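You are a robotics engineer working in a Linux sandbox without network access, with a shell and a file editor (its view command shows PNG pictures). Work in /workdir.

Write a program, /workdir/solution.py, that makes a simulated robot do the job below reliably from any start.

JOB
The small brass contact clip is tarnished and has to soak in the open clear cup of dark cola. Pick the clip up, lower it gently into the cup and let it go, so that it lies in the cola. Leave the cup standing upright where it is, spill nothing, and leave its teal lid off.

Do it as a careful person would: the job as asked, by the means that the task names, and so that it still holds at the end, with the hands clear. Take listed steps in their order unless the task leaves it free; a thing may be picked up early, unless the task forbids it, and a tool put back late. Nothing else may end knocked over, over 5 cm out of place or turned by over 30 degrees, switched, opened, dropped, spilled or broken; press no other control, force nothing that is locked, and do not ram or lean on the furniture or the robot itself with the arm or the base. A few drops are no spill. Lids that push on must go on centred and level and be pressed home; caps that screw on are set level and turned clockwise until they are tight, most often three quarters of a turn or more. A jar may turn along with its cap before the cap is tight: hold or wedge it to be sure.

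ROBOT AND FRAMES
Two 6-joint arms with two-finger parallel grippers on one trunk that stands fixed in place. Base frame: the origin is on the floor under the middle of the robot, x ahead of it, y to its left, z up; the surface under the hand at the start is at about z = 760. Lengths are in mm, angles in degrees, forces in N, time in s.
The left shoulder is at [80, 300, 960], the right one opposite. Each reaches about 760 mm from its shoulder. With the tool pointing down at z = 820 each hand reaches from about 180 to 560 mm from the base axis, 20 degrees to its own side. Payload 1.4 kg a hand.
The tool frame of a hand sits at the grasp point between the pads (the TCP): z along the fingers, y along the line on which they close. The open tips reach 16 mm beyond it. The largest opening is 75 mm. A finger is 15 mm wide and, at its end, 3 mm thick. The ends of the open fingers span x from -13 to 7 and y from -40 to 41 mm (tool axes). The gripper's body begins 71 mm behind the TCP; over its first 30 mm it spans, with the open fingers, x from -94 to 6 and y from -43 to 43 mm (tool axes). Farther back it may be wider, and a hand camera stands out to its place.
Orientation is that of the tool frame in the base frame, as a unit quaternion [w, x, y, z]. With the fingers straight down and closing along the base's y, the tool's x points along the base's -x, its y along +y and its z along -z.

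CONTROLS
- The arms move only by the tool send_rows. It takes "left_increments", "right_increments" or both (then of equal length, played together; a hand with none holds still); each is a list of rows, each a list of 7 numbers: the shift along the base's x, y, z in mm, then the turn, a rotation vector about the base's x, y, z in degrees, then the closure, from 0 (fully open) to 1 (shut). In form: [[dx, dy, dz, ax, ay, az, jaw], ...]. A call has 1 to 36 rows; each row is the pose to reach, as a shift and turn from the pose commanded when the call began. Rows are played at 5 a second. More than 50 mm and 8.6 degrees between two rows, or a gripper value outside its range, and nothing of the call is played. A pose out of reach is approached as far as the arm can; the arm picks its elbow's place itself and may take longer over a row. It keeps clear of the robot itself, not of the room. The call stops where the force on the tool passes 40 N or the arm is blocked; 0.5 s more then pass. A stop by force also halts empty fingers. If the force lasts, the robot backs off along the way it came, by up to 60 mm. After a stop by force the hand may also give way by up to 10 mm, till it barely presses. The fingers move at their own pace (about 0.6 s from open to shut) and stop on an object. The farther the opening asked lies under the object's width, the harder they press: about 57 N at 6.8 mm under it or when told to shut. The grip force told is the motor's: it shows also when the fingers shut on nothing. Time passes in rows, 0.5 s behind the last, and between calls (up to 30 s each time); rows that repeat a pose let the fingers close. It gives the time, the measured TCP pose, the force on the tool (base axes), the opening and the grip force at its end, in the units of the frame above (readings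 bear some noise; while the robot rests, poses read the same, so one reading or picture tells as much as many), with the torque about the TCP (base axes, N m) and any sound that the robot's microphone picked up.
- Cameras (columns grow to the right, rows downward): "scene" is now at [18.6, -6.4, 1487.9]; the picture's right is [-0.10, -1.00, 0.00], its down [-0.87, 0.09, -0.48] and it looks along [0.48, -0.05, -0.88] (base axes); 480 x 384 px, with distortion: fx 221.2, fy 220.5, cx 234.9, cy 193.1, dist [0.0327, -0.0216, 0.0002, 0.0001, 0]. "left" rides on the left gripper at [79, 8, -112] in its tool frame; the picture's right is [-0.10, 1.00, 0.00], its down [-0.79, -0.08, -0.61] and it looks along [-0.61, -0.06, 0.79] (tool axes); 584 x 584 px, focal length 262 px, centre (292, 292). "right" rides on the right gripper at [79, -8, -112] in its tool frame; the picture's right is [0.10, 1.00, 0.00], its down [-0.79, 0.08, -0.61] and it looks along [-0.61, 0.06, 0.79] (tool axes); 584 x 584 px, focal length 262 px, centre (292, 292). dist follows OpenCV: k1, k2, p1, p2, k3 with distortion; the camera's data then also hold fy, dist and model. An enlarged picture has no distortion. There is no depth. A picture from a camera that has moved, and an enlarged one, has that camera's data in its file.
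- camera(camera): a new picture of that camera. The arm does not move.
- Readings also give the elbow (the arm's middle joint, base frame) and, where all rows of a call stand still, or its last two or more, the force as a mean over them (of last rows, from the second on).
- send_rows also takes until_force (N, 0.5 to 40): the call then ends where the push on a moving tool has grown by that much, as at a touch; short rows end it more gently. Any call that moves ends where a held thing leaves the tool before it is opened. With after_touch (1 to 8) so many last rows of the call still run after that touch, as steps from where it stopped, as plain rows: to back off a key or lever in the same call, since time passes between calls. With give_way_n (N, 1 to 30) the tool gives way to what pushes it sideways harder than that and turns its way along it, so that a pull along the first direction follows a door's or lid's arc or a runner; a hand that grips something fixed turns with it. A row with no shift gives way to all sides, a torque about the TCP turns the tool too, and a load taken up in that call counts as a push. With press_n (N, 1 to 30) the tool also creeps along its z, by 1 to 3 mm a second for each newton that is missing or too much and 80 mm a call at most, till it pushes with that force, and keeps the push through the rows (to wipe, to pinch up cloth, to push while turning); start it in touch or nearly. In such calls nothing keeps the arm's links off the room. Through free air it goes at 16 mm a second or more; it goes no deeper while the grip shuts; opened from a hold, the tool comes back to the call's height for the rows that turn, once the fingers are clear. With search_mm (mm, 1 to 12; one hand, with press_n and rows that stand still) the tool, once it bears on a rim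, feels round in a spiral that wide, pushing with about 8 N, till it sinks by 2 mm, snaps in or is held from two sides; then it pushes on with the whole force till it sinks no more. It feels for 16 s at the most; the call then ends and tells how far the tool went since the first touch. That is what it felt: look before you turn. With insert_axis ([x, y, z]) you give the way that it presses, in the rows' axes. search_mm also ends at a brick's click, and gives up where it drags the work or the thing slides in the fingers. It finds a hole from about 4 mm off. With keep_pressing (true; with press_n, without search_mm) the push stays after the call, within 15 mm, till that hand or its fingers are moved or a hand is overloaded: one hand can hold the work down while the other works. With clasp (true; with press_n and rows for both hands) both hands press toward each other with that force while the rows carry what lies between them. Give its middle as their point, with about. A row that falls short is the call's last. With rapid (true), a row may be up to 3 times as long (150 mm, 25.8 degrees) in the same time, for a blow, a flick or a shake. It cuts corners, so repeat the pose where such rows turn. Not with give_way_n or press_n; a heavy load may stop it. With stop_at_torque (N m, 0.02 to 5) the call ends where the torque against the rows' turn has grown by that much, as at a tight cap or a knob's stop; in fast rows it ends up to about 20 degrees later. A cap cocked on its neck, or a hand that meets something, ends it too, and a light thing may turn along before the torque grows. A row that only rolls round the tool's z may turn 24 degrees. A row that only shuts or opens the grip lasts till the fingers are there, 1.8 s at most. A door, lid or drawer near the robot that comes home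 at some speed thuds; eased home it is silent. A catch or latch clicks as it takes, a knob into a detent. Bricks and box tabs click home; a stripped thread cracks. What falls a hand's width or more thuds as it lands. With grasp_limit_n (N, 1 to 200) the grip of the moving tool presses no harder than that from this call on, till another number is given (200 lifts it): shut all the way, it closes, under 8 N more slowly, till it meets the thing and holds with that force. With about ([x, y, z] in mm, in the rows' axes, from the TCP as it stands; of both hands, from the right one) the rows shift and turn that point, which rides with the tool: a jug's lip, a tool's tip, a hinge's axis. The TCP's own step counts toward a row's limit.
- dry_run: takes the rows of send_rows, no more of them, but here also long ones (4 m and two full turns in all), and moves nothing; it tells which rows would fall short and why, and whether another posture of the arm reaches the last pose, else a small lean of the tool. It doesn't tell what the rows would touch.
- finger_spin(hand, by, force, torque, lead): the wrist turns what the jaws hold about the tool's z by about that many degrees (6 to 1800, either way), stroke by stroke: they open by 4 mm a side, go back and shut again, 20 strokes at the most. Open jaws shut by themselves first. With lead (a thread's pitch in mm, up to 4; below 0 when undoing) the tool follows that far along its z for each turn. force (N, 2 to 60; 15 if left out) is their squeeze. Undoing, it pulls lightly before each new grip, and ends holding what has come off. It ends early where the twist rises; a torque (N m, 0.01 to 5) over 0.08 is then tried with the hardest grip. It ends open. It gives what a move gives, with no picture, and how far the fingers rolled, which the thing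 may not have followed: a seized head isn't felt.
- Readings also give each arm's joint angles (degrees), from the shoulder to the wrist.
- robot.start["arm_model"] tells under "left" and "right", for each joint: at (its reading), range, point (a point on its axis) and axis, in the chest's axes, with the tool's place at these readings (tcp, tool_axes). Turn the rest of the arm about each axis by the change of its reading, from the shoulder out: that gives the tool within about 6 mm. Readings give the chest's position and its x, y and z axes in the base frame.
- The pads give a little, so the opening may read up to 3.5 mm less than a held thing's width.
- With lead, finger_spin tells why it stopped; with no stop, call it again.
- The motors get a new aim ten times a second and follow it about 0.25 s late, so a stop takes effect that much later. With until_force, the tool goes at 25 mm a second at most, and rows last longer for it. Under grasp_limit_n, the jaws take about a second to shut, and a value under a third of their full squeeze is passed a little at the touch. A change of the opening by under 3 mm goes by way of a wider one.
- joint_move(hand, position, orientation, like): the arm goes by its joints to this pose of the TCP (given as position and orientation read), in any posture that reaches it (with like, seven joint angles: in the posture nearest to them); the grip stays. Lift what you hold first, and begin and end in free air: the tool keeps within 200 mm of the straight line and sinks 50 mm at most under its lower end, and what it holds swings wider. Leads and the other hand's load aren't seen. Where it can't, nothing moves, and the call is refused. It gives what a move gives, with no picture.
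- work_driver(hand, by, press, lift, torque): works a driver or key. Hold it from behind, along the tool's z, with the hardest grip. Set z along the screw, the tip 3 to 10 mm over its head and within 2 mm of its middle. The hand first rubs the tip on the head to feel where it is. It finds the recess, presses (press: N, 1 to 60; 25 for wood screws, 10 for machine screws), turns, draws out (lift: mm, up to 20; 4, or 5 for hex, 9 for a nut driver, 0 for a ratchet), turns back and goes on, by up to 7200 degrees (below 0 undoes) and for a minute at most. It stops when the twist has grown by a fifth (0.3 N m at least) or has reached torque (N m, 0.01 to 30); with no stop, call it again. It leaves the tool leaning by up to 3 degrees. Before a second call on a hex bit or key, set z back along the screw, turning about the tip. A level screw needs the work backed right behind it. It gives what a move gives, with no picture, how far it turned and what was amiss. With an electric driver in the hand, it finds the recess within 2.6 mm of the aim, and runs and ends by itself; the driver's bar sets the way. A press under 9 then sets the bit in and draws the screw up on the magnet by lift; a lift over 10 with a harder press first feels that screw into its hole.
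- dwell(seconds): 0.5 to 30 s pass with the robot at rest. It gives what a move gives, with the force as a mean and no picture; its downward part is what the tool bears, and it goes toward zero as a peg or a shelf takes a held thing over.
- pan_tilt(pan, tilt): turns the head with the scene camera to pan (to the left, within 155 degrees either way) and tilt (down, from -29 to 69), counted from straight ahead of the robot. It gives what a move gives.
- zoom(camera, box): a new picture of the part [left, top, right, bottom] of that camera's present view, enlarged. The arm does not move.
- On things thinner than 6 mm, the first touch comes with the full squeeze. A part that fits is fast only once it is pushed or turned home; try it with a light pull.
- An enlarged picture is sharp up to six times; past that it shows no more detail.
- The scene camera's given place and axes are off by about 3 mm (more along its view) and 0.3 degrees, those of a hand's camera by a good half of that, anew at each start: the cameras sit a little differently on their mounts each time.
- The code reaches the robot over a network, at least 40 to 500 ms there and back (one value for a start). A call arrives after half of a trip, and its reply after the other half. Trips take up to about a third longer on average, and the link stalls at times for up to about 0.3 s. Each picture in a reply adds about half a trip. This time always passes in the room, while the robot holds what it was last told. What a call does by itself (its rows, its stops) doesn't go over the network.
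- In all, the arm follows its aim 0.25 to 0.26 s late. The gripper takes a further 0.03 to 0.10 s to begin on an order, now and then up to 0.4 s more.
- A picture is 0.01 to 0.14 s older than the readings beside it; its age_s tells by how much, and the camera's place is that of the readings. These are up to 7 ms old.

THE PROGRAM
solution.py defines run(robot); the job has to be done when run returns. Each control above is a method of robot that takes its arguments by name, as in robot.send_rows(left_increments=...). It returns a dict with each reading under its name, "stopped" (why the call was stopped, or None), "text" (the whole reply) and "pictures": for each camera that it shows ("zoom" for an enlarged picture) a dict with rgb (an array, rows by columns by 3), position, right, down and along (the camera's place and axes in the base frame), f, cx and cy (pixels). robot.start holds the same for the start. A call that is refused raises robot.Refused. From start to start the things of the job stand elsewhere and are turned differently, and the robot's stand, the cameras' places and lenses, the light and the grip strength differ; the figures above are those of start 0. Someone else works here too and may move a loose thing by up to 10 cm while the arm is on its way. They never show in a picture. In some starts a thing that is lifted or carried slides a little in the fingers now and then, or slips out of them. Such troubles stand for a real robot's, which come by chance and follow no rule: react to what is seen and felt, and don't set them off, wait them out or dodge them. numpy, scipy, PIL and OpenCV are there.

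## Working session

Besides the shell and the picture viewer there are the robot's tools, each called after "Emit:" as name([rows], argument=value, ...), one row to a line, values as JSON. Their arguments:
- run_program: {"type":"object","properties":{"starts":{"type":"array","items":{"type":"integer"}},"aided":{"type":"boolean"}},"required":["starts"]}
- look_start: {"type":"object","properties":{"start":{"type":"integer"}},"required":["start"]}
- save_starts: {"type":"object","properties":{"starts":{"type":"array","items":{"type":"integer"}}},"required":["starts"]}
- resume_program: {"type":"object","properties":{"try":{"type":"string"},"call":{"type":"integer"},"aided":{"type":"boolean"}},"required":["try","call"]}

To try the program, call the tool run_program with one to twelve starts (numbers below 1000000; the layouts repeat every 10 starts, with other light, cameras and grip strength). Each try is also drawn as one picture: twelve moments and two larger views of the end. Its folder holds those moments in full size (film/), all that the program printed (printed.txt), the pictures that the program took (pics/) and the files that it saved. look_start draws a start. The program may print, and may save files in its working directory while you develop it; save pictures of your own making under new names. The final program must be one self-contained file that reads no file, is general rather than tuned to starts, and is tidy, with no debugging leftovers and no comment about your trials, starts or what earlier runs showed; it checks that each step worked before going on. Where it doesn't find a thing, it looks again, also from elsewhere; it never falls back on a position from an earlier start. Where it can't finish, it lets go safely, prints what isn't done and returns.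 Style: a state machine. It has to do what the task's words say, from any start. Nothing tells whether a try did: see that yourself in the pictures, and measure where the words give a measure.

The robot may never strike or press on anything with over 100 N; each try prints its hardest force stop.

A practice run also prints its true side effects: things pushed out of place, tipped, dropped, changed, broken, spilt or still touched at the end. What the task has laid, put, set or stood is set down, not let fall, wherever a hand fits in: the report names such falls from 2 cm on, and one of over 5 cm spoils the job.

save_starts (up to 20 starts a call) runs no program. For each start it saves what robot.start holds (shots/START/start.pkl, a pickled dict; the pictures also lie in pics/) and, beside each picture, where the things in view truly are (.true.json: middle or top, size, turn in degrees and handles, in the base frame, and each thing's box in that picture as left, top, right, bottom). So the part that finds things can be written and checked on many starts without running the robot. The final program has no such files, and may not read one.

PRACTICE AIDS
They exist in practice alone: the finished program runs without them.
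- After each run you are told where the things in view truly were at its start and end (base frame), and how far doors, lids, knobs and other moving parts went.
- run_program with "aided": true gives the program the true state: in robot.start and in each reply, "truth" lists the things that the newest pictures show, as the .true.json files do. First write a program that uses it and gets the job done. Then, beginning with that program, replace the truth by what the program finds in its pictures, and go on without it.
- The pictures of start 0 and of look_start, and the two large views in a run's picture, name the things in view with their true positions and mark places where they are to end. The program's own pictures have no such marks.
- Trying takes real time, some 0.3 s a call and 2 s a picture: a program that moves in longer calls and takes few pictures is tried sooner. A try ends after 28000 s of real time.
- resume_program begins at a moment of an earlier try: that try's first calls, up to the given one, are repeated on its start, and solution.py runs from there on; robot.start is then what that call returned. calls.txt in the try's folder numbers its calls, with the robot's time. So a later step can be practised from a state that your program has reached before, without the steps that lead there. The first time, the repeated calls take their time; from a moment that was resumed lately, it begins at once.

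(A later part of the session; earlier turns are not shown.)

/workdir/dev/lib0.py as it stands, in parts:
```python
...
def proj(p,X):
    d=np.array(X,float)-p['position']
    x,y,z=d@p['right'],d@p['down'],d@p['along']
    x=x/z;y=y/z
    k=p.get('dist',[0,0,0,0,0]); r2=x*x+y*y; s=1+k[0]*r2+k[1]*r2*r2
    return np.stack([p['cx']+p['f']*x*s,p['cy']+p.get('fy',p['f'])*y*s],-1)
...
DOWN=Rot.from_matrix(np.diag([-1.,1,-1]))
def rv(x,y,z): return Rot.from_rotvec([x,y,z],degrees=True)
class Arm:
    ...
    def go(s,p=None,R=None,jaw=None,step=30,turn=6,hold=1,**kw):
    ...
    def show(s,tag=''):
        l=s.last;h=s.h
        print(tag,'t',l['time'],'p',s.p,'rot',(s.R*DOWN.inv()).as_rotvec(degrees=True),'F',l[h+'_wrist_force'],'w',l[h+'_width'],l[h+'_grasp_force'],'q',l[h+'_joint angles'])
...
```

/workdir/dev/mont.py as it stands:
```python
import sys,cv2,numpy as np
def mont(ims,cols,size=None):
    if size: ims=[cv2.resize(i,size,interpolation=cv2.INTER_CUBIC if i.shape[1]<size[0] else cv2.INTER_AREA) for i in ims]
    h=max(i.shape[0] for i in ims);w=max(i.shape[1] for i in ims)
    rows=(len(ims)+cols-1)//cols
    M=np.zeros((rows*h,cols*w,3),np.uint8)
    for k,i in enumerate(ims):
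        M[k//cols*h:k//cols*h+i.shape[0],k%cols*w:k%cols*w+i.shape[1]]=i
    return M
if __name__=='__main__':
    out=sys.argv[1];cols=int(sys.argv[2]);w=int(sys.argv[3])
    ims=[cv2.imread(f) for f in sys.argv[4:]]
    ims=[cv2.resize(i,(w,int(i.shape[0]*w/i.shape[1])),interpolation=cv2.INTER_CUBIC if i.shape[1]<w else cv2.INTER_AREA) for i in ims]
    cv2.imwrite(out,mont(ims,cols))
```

View /workdir/dev/m1.png

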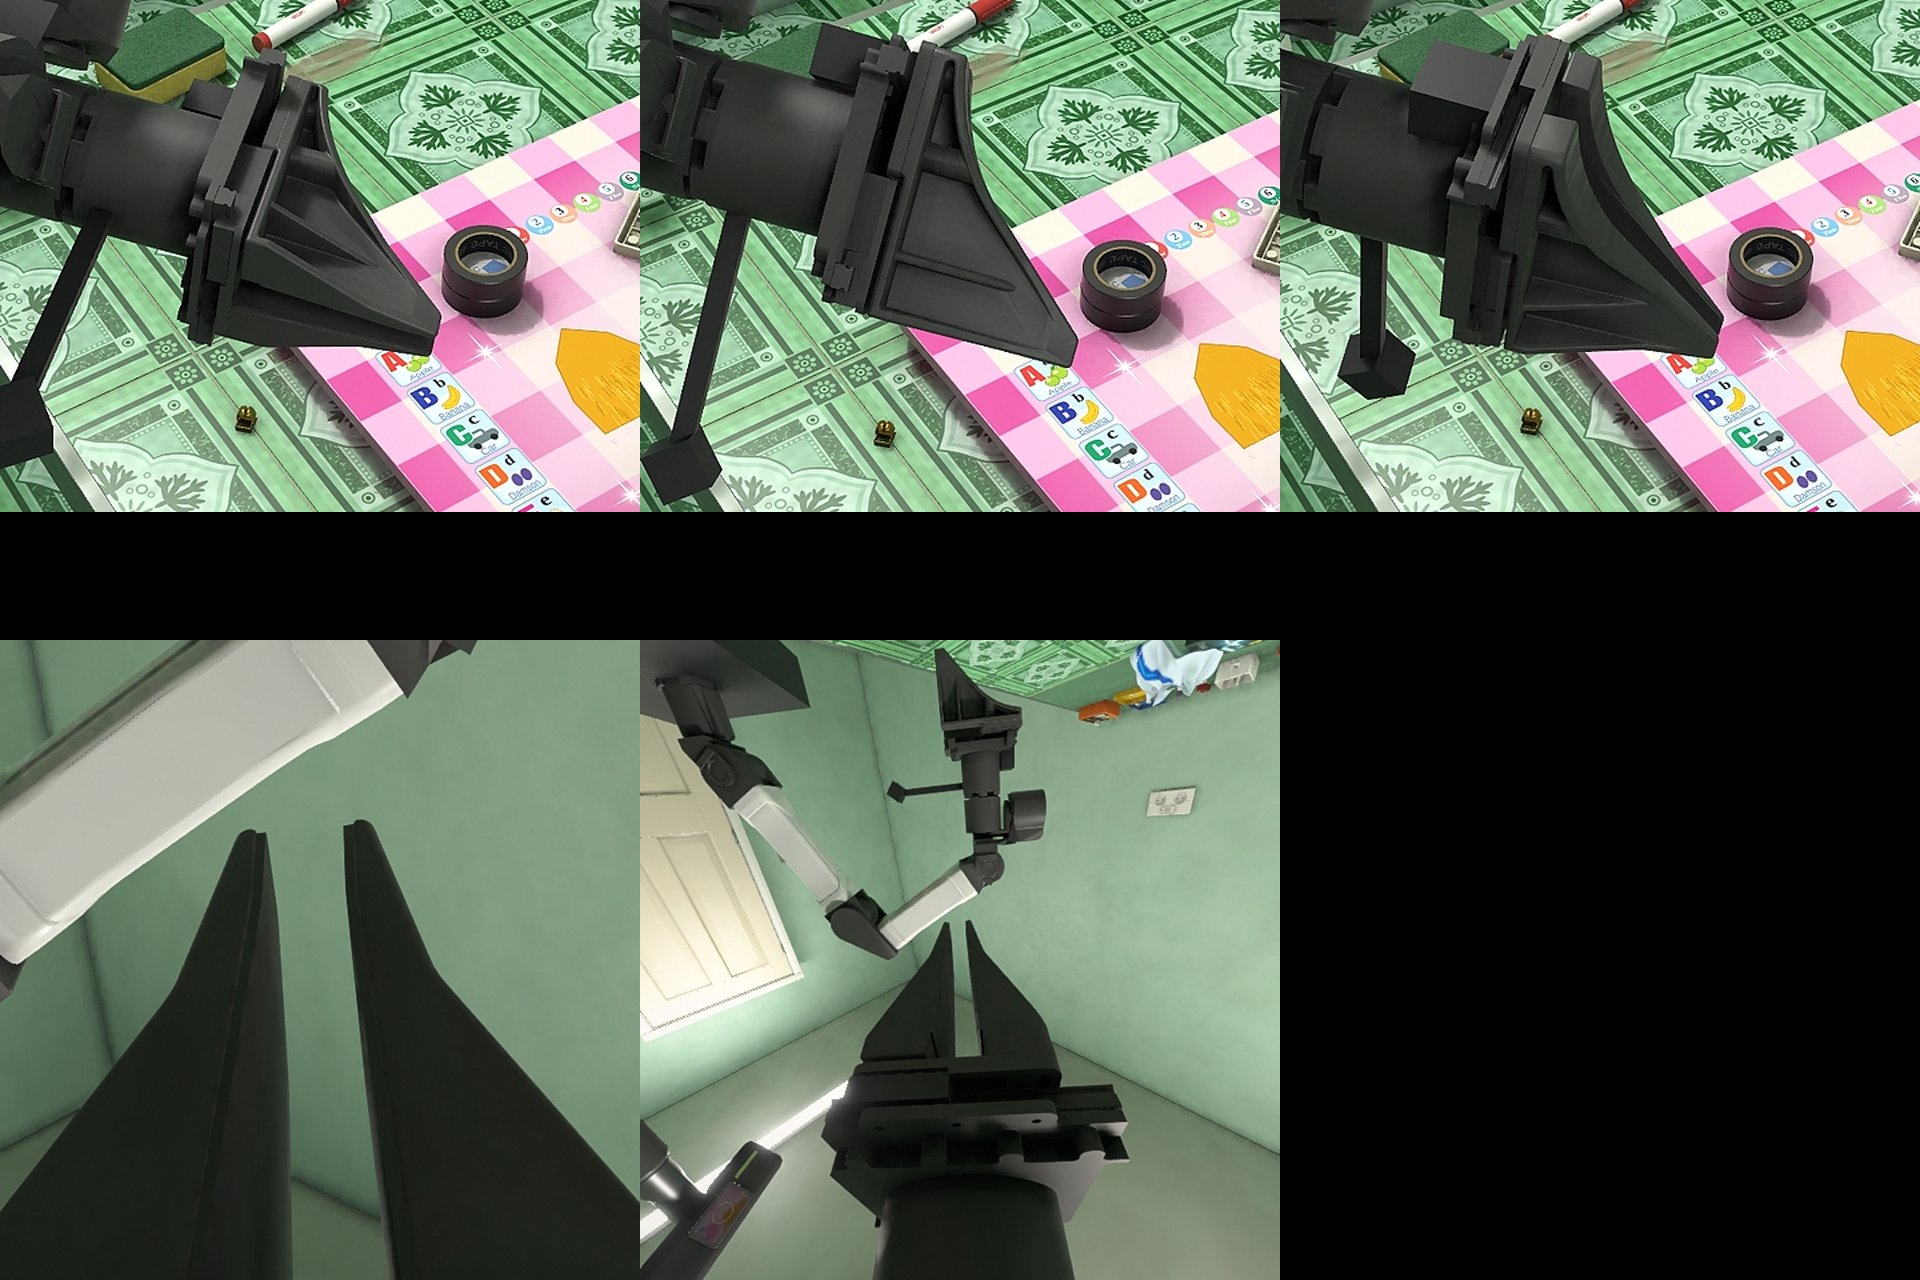

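```bash
cd /workdir; cat > dev/g.py <<'E'
exec(open('dev/lib0.py').read())
from mont import mont
out=pickle.load(open('runs/004_start0/grip.pkl','rb'))
def rect(k,u,v,o,ur,vr,s=6):
    P,R,z=out[k]
    U,V=np.meshgrid(np.arange(ur[0],ur[1],1/s),np.arange(vr[0],vr[1],1/s))
    X=P+(U[...,None]*np.array(u)+V[...,None]*np.array(v)+np.array(o))@R.T
    uv=proj(z,X).astype(np.float32)
    im=cv2.remap(z['rgb'][...,::-1].copy(),uv[...,0]-.5,uv[...,1]-.5,cv2.INTER_CUBIC)
    im=(255*(im/255.)**0.6).astype(np.uint8)
    for a in range(ur[0],ur[1],10):
        cv2.line(im,((a-ur[0])*s,0),((a-ur[0])*s,2000),(0,0,255) if a==0 else (255,200,0),1);cv2.putText(im,str(a),((a-ur[0])*s+2,12),0,.4,(0,255,255))
    for a in range(vr[0],vr[1],10):
        cv2.line(im,(0,(a-vr[0])*s),(2000,(a-vr[0])*s),(0,0,255) if a==0 else (255,200,0),1);cv2.putText(im,str(a),(0,(a-vr[0])*s+12),0,.4,(0,255,255))
    print('cam in tool',(z['position']-P)@R)
    return im
a=rect(3,(1,0,0),(0,0,1),(0,8,0),(-110,30),(-100,30))
b=rect(5,(0,1,0),(0,0,1),(4,0,0),(-60,60),(-100,30))
cv2.imwrite('dev/m1.png',mont([a,b],2))
E
PYTHONPATH=dev python3 dev/g.py
```

```text
Traceback (most recent call last):
  File "/workdir/dev/g.py", line 1, in <module>
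    exec(open('dev/lib0.py').read())
    ~~~~^^^^^^^^^^^^^^^^^^^^^^^^^^^^
  File "<string>", line 1, in <module>
ModuleNotFoundError: No module named 'cv2'
```

View /workdir/dev/m1.png

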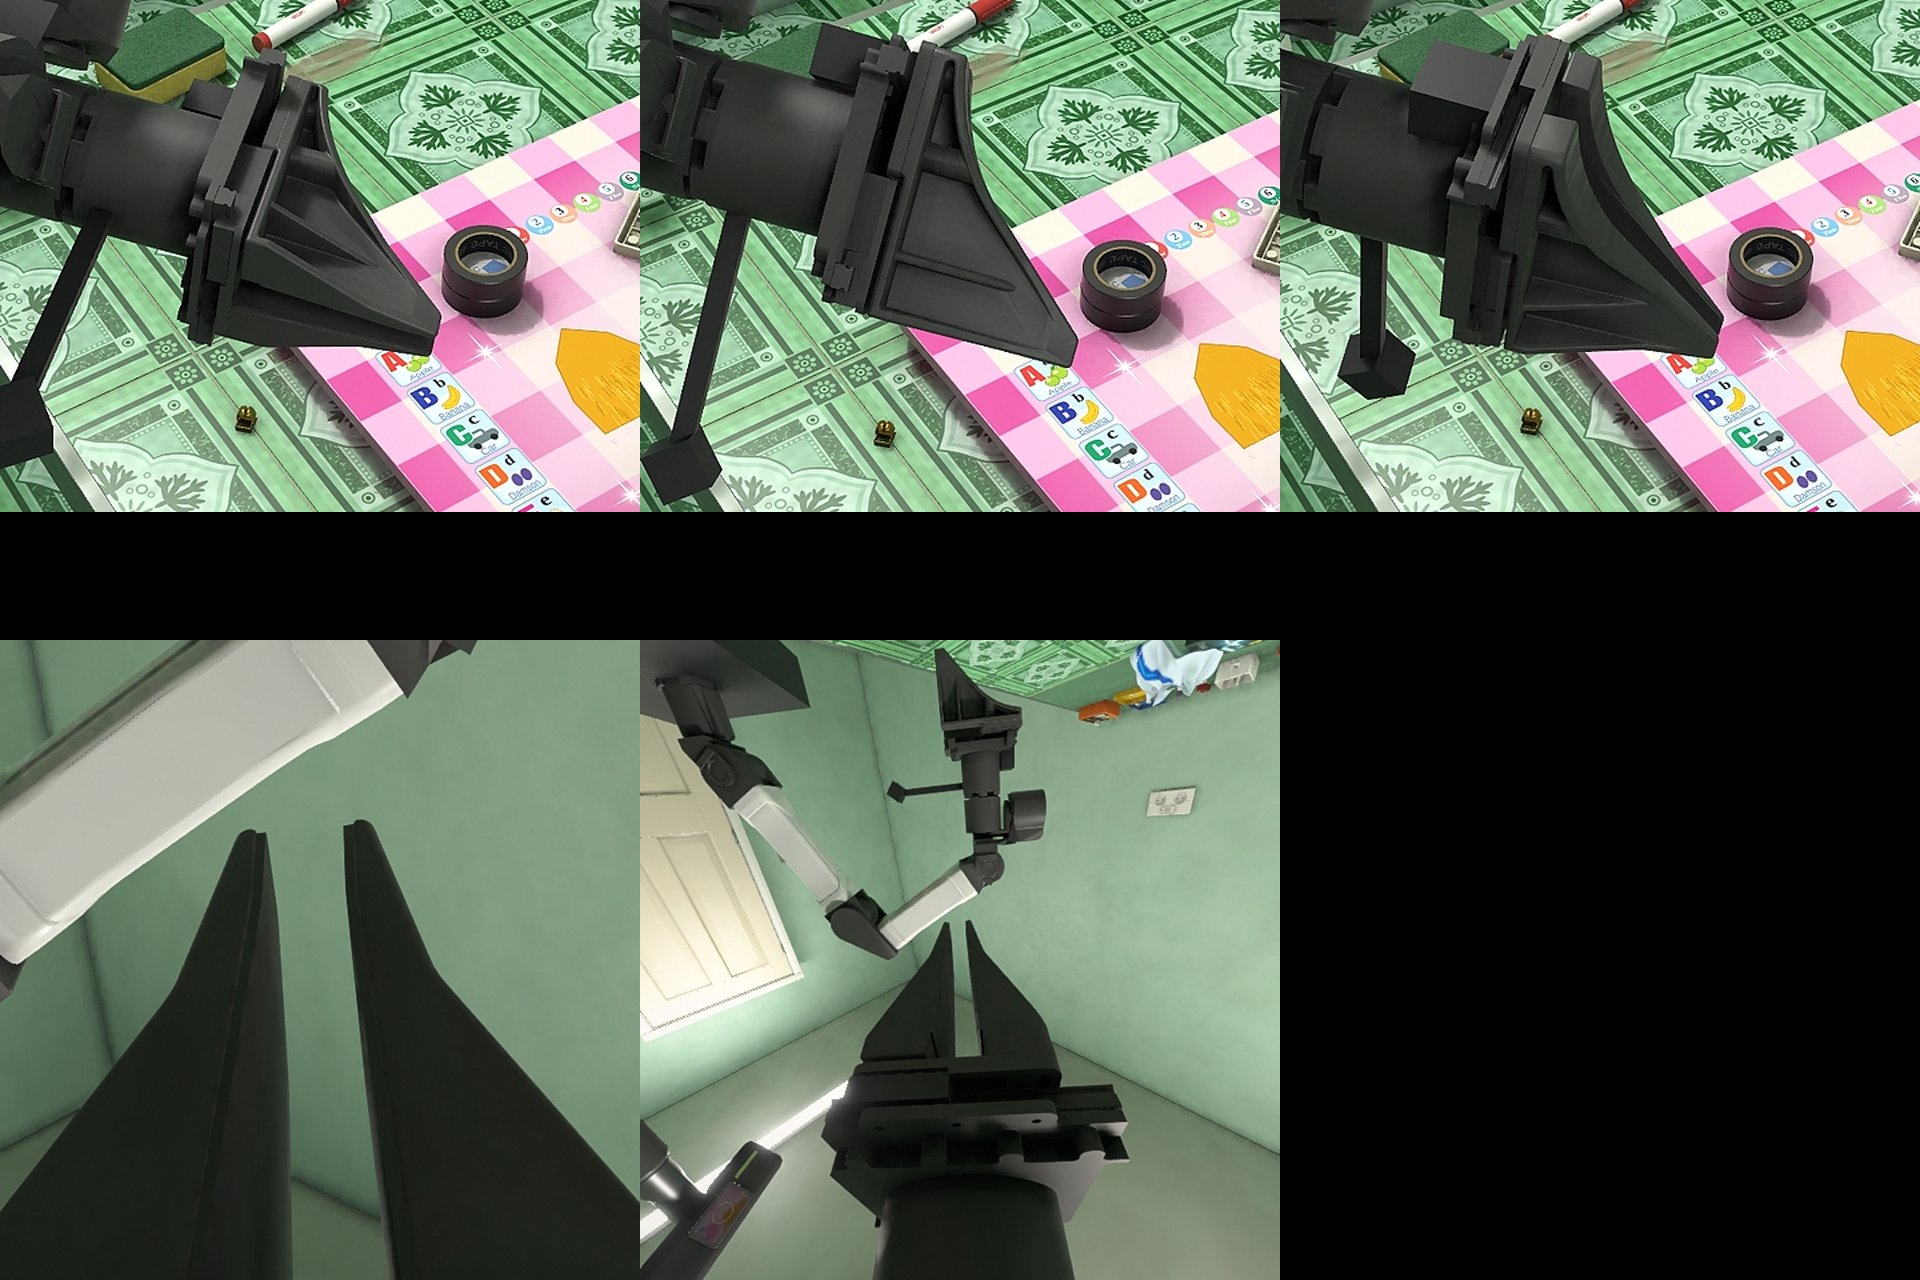

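```bash
cd /workdir; python3 dev/g.py
```

```text
cam in tool [ -28.09 -549.09   -6.15]
cam in tool [  79.8     7.38 -112.55]
```

View /workdir/dev/m1.png

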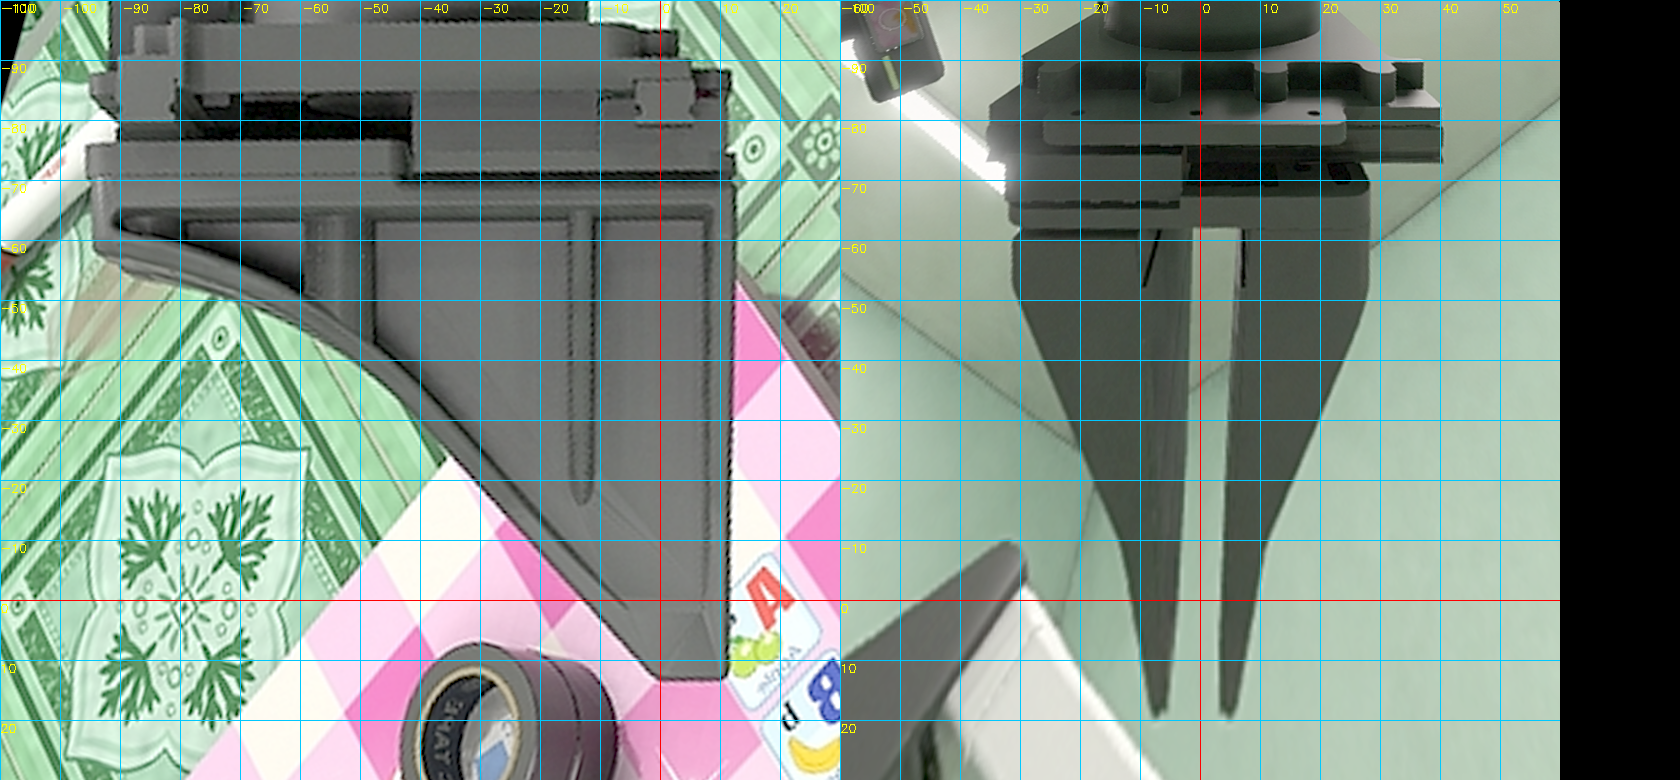

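```bash
cd /workdir; cat > dev/kin.py <<'E'
class Kin:
    def __init__(s,start,hand):
        m=start['arm_model'][hand]
        use=[i for i,r in enumerate(m['range']) if r[1]>r[0]]
        s.use=use
        s.at=np.array(m['at'])[use];s.rng=np.array(m['range'])[use]
        o=np.array(start['chest position'])
        s.pt=np.array(m['point'])[use]+o;s.ax=np.array(m['axis'])[use]
        s.ax/=np.linalg.norm(s.ax,axis=1)[:,None]
        s.tcp=np.array(m['tcp'])+o;s.R0=Rot.from_matrix(np.array(m['tool_axes']).T).as_matrix()
    def fk(s,q):
        R=np.eye(3);t=np.zeros(3);A=[];P=[]
        for a,p,d in zip(s.ax,s.pt,np.radians(q-s.at)):
            A.append(R@a);P.append(R@p+t)
            r=cv2.Rodrigues(a*d)[0]
            t=t+R@(p-r@p);R=R@r
        x=R@s.tcp+t
        A=np.array(A);P=np.array(P)
        return x,R@s.R0,np.vstack([np.cross(A,x-P).T,200*A.T])
    def ik(s,p,R,q=None):
        q=s.at.copy() if q is None else q.copy()
        for i in range(60):
            x,r,J=s.fk(q)
            e=np.r_[p-x,200*cv2.Rodrigues(R@r.T)[0].ravel()]
            if np.linalg.norm(e)<.1: break
            d=np.linalg.solve(J.T@J+100*np.eye(6),J.T@e)
            d*=min(1,.3/np.abs(d).max())
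            q=np.clip(q+np.degrees(d),s.rng[:,0],s.rng[:,1])
        return q,np.linalg.norm(e)
def att(head,tilt): return rv(0,0,head)*rv(0,-tilt,0)*DOWN
E
cat > dev/t.py <<'E'
exec(open('dev/lib0.py').read());exec(open('dev/kin.py').read())
st=pickle.load(open('shots/0/start.pkl','rb'))
K=Kin(st,'left')
print(K.fk(np.array([8.4, 14.8, 96.1, 27.7, 13.0, 42.4]))[0],att(0,25).apply([0,0,1]))
for P in [(660,284,775),(660,284,850),(600,216,775),(453,190,775),(357,37,815),(357,37,900),(542,74,815),(542,74,900)]:
    h0=np.degrees(np.arctan2(P[1]-300,P[0]-60))
    print(P,round(h0))
    for t in [0,10,20,25,30,35,40,45]:
        s=''
        for dh in [-90,-60,-45,-30,-15,0,15,30,45,60,90]:
            q,e=K.ik(np.array(P,float),att(h0+dh,t).as_matrix())
            s+=(' %4.0f/%3.0f'%(q[2],q[3]) if e<1 else '    --   ')
        print('  ',t,s)
E
python3 dev/t.py
```

```text
[ 399.32   79.28 1100.58] [ 0.42  0.   -0.91]
(660, 284, 775) -2
   0     --       --       --       --       --       --       --       --       --       --       --   
   10     --       --       --       --       --       --       --       --       --       --       --   
   20     --       --       --       --       --       --       --       --       --       --       --   
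   25     --       --       --       --       --       --       --       --       --       --       --   
   30     --       --       --      30/ 47   40/ 39   42/ 37   40/ 39   30/ 47    --       --       --   
   35     --       --      30/ 48   48/ 33   55/ 26   57/ 23   55/ 26   48/ 33   30/ 48    --       --   
   40     --       --      45/ 36   59/ 22   66/ 14   68/ 12   66/ 14   59/ 22   45/ 36    --       --   
   45     --      14/ 59   55/ 27   68/ 12   74/  4   76/  1   74/  4   68/ 12   55/ 27   14/ 59    --   
(660, 284, 850) -2
   0     --       --       --       --       --       --       --       --       --       --       --   
   10     --       --       --       --       --       --       --       --       --       --       --   
   20     --       --       --       --       --       --       --       --       --       --       --   
   25     --       --       --       --       --       --       --       --       --       --       --   
   30     --       --       --       --      21/ 57   28/ 53   21/ 57    --       --       --       --   
   35     --       --       --      37/ 47   47/ 39   50/ 36   47/ 39   37/ 47    --       --       --   
   40     --       --      34/ 50   52/ 34   60/ 26   62/ 24   60/ 26   52/ 34   34/ 50    --       --   
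   45     --       --      48/ 39   63/ 24   70/ 15   72/ 13   70/ 15   63/ 24   48/ 39    --       --   
(600, 216, 775) -9
   0     --       --       --       --       --       --       --       --       --       --       --   
   10     --       --       --       --       --       --       --       --       --       --       --   
   20     --      32/ 64   42/ 54   47/ 48   50/ 45   51/ 44   50/ 45   47/ 48   42/ 54   32/ 64    --   
   25     --      43/ 56   53/ 45   59/ 38   63/ 33   64/ 32   63/ 33   59/ 38   53/ 45   43/ 56    --   
   30     --      50/ 50   62/ 37   69/ 28   73/ 23   74/ 21   73/ 23   69/ 28   62/ 37   50/ 50    --   
   35     --      56/ 44   69/ 29   77/ 19   81/ 13   83/ 11   81/ 13   77/ 19   69/ 29   56/ 44    --   
   40     --      61/ 39   75/ 22   84/ 10   88/  3   90/  1   88/  3   84/ 10   75/ 22   61/ 39    --   
   45     --      66/ 34   80/ 14   90/  1   95/ -6   96/ -9   95/ -6   90/  1   81/ 14   66/ 34    --   
(453, 190, 775) -16
   0    94/ 43   87/ 46   83/ 48   81/ 49   79/ 50   79/ 50   79/ 50   81/ 49   83/ 48   87/ 46   94/ 43
   10    95/ 43   95/ 38   94/ 36   94/ 35   94/ 34   94/ 34   94/ 34   94/ 35   94/ 36   95/ 38   95/ 43
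   20    94/ 44  101/ 31  104/ 25  106/ 21  108/ 18  108/ 17  108/ 18  106/ 21  104/ 25  101/ 31   94/ 44
   25    94/ 46  104/ 27  109/ 19  112/ 13  114/ 10  114/  8  114/ 10  112/ 13  109/ 19  104/ 27   94/ 46
   30    93/ 47  107/ 23  113/ 13  117/  6  119/  1  120/ -0  119/  1  117/  6  113/ 13  107/ 23   93/ 47
   35    91/ 49  110/ 20  117/  8  122/ -2  125/ -7  126/ -9  125/ -7  122/ -2  117/  8  110/ 20   91/ 49
   40    90/ 52  112/ 17  120/  1  126/-10  130/-16  131/-19  130/-16  126/-10  120/  1  112/ 17   89/ 52
   45    87/ 55  114/ 13  124/ -5  131/-18  135/-26  136/-29  135/-26  131/-18  124/ -5  114/ 13   87/ 55
(357, 37, 815) -42
   0    95/ 48   88/ 51   85/ 53   83/ 54   81/ 55   80/ 55   81/ 55   83/ 54   85/ 53   88/ 51   95/ 48
   10    96/ 49   96/ 44   95/ 42   95/ 40   95/ 39   95/ 39   95/ 39   95/ 40   95/ 42   96/ 44   96/ 49
   20    95/ 50  102/ 37  105/ 31  107/ 27  108/ 24  109/ 23  108/ 24  107/ 27  105/ 31  102/ 37   95/ 50
   25    95/ 51  105/ 33  109/ 26  112/ 20  114/ 16  115/ 15  114/ 16  112/ 20  109/ 26  105/ 33   95/ 51
   30    94/ 53  108/ 30  113/ 20  118/ 13  120/  9  121/  7  120/  9  118/ 13  113/ 20  108/ 30   94/ 53
   35    93/ 55  111/ 27  117/ 15  123/  6  126/  0  127/ -2  126/  0  123/  6  117/ 15  110/ 27   93/ 55
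   40    91/ 57  113/ 23  121/  9  127/ -2  131/ -8  132/-10  131/ -8  127/ -2  121/  9  113/ 23   91/ 57
   45    89/ 60  115/ 20  125/  3  132/-10  136/-17  137/-20  136/-17  132/-10  125/  3  115/ 20   89/ 60
(357, 37, 900) -42
   0    85/ 65   77/ 68   74/ 69   71/ 70   70/ 71   69/ 71   70/ 71   71/ 70   74/ 69   77/ 68   85/ 65
   10    85/ 65   85/ 61   85/ 59   85/ 57   85/ 56   85/ 56   85/ 56   85/ 57   85/ 59   85/ 61   85/ 66
   20    85/ 67   92/ 54   95/ 48   97/ 44   98/ 42   99/ 41   98/ 42   97/ 44   95/ 48   92/ 54   85/ 67
   25    84/ 68   95/ 51   99/ 43  102/ 38  104/ 35  105/ 33  104/ 35  102/ 38   99/ 43   95/ 51   84/ 68
   30    83/ 69   98/ 47  104/ 38  108/ 31  111/ 27  111/ 26  111/ 27  108/ 31  104/ 38   98/ 47   83/ 69
   35    83/ 71  101/ 44  108/ 33  113/ 25  116/ 20  117/ 18  116/ 20  113/ 25  108/ 33  101/ 44   82/ 71
   40    81/ 73  104/ 41  112/ 28  118/ 18  122/ 12  123/ 10  122/ 12  118/ 18  112/ 28  104/ 41   81/ 73
   45    80/ 76  106/ 38  116/ 22  123/ 11  128/  4  129/  2  128/  4  123/ 11  116/ 22  106/ 38   80/ 76
(542, 74, 815) -25
   0     --       --       --       --       --       --       --       --       --       --       --   
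   10     --       --       --       --       --       --       --       --       --       --       --   
   20     --      41/ 64   48/ 56   53/ 50   55/ 47   56/ 46   55/ 47   53/ 50   48/ 56   41/ 64    --   
   25     --      49/ 57   58/ 48   64/ 41   67/ 36   68/ 35   67/ 36   64/ 41   58/ 48   49/ 57    --   
   30     --      56/ 52   66/ 40   72/ 31   76/ 26   77/ 25   76/ 26   72/ 31   66/ 40   56/ 52    --   
   35     --      61/ 47   73/ 33   80/ 23   84/ 17   86/ 15   84/ 17   80/ 23   73/ 33   61/ 47    --   
   40     --      66/ 42   79/ 25   87/ 14   92/  7   93/  5   92/  7   87/ 14   79/ 25   66/ 42    --   
   45     --      70/ 37   84/ 18   93/  5   98/ -2  100/ -4   98/ -2   93/  5   84/ 18   70/ 37    --   
(542, 74, 900) -25
   0     --       --       --       --       --       --       --       --       --       --       --   
   10     --       --       --       --       --       --       --       --       --       --       --   
   20     --       --      14/ 83   31/ 71   36/ 66   38/ 65   36/ 66   31/ 71   14/ 83    --       --   
   25     --      21/ 81   41/ 66   49/ 58   53/ 53   55/ 52   53/ 53   49/ 58   41/ 66   21/ 81    --   
   30     --      37/ 71   52/ 57   61/ 48   65/ 43   66/ 41   65/ 43   61/ 48   52/ 57   37/ 71    --   
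   35     --      46/ 64   61/ 49   70/ 38   75/ 33   76/ 31   75/ 33   70/ 38   61/ 49   46/ 64    --   
   40     --      53/ 58   69/ 41   78/ 30   83/ 23   85/ 21   83/ 23   78/ 30   69/ 41   53/ 58    --   
   45     --      59/ 52   75/ 33   85/ 21   91/ 14   93/ 11   91/ 14   85/ 21   75/ 33   59/ 52    --   
```

View /workdir/runs/004_start0/film.png

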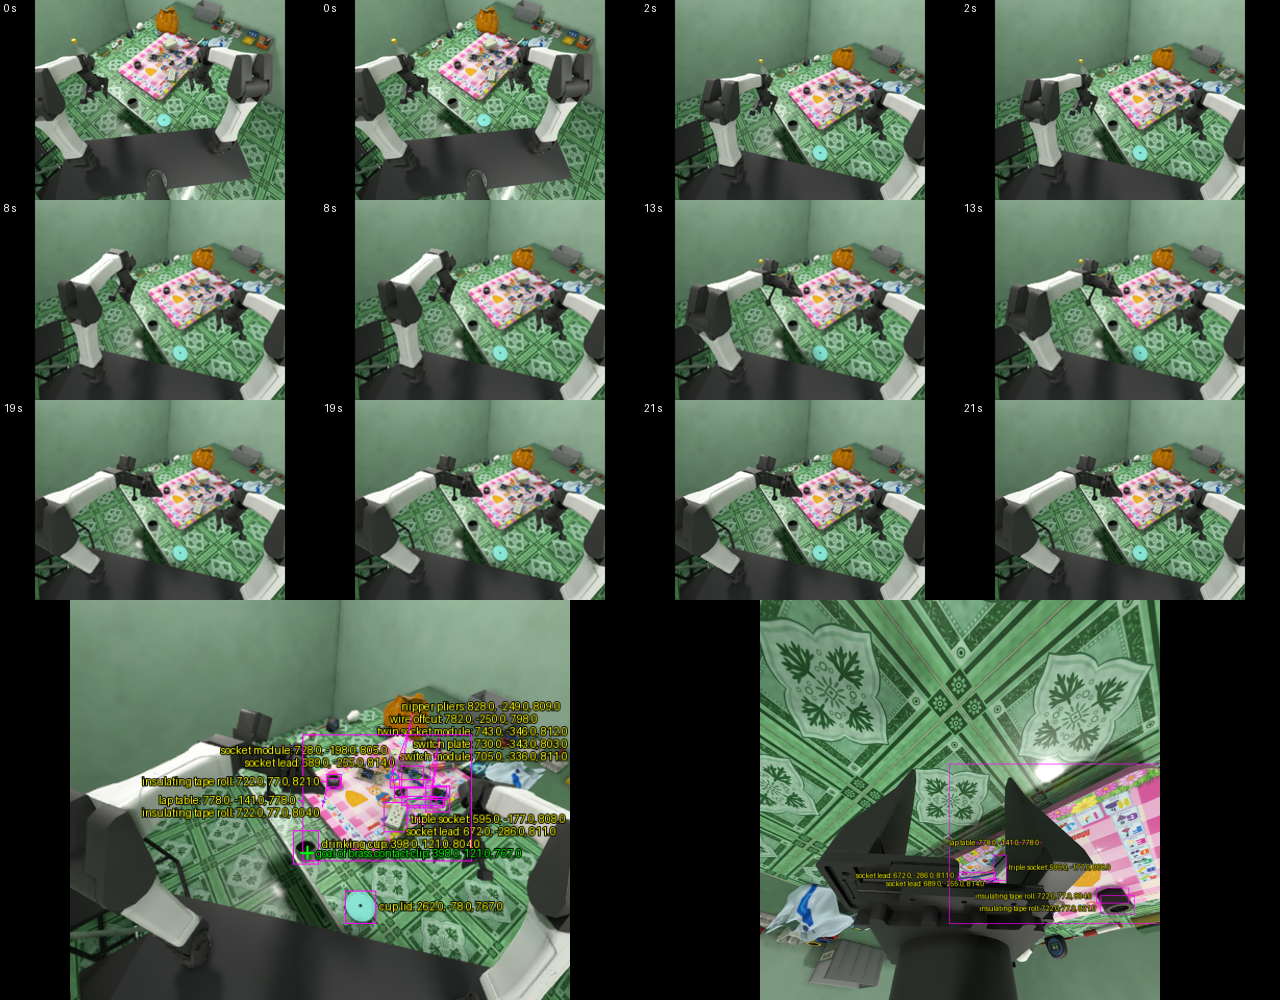

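```bash
cd /workdir; cat dev/lib0.py dev/kin.py - > solution.py <<'E'
def run(robot):
    A=Arm(robot,'left');K=Kin(robot.start,'left')
    D=[];T={}
    def keep(tag,r,cam):
        for t in r.get('truth',[]): T[t['name']]=t
        D.append(dict(tag=tag,pic=r['pictures'][cam],p=np.array(r.get('left_position',A.p)),R=A.R.as_matrix(),w=A.last['left_width'],q=A.last['left_joint angles'],truth=dict(T)))
        return r['pictures'][cam]
    def zm(tag,p,cam,X,h):
        u,v=proj(p,X); H,W=p['rgb'].shape[:2]; hw=h*W/H
        u=np.clip(u,hw,W-hw);v=np.clip(v,h,H-h)
        return keep(tag,robot.zoom(camera=cam,box=[float(u-hw),float(v-h),float(u+hw),float(v+h)]),'zoom')
    keep('start',robot.start,'left')
    robot.pan_tilt(pan=12,tilt=57)
    p=keep('scene',robot.camera(camera='scene'),'scene')
    zm('tile',p,'scene',(520,150,760),64)
    zm('tile',p,'scene',(450,-200,760),64)
    zm('t6',p,'scene',(600,220,760),36)
    cup=np.array(T['drinking cup']['centre']);clip=np.array(T['brass contact clip']['centre'])
    zm('zcup',p,'scene',cup,36);zm('zclip',p,'scene',clip,36)
    print(T['brass contact clip'],T['drinking cup'])
    h=np.degrees(np.arctan2(clip[1]-300,clip[0]-60))
    for tilt in range(10,50,5):
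        q,e=K.ik(clip+[0,0,90],att(h,tilt).as_matrix())
        if e<1 and q[2]>30: break
    R=att(h,tilt);print(h,tilt)
    A.go(A.p+[0,0,30],jaw=.6)
    for dz in (110,60,35):
        X=clip+[0,0,dz]
        A.go(X,R,hold=2);A.show(dz);print('err',A.p-X,(A.R*R.inv()).as_rotvec(degrees=True))
        c=keep('hclip',robot.camera(camera='left'),'left')
        if dz<100: zm('hzclip',c,'left',clip,80)
    A.go(clip+[0,0,130],R,jaw=1-9/75)
    h=np.degrees(np.arctan2(cup[1]-300,cup[0]-60));R=att(h,27)
    for z in (915,875):
        X=np.r_[cup[:2],z]
        A.go(X,R,hold=2);A.show(z);print('err',A.p-X,(A.R*R.inv()).as_rotvec(degrees=True))
        c=keep('hcup',robot.camera(camera='left'),'left')
    zm('scup',p,'scene',cup+[0,0,40],40)
    pickle.dump(D,open('d.pkl','wb'))
E
```

```text
(no output)
```

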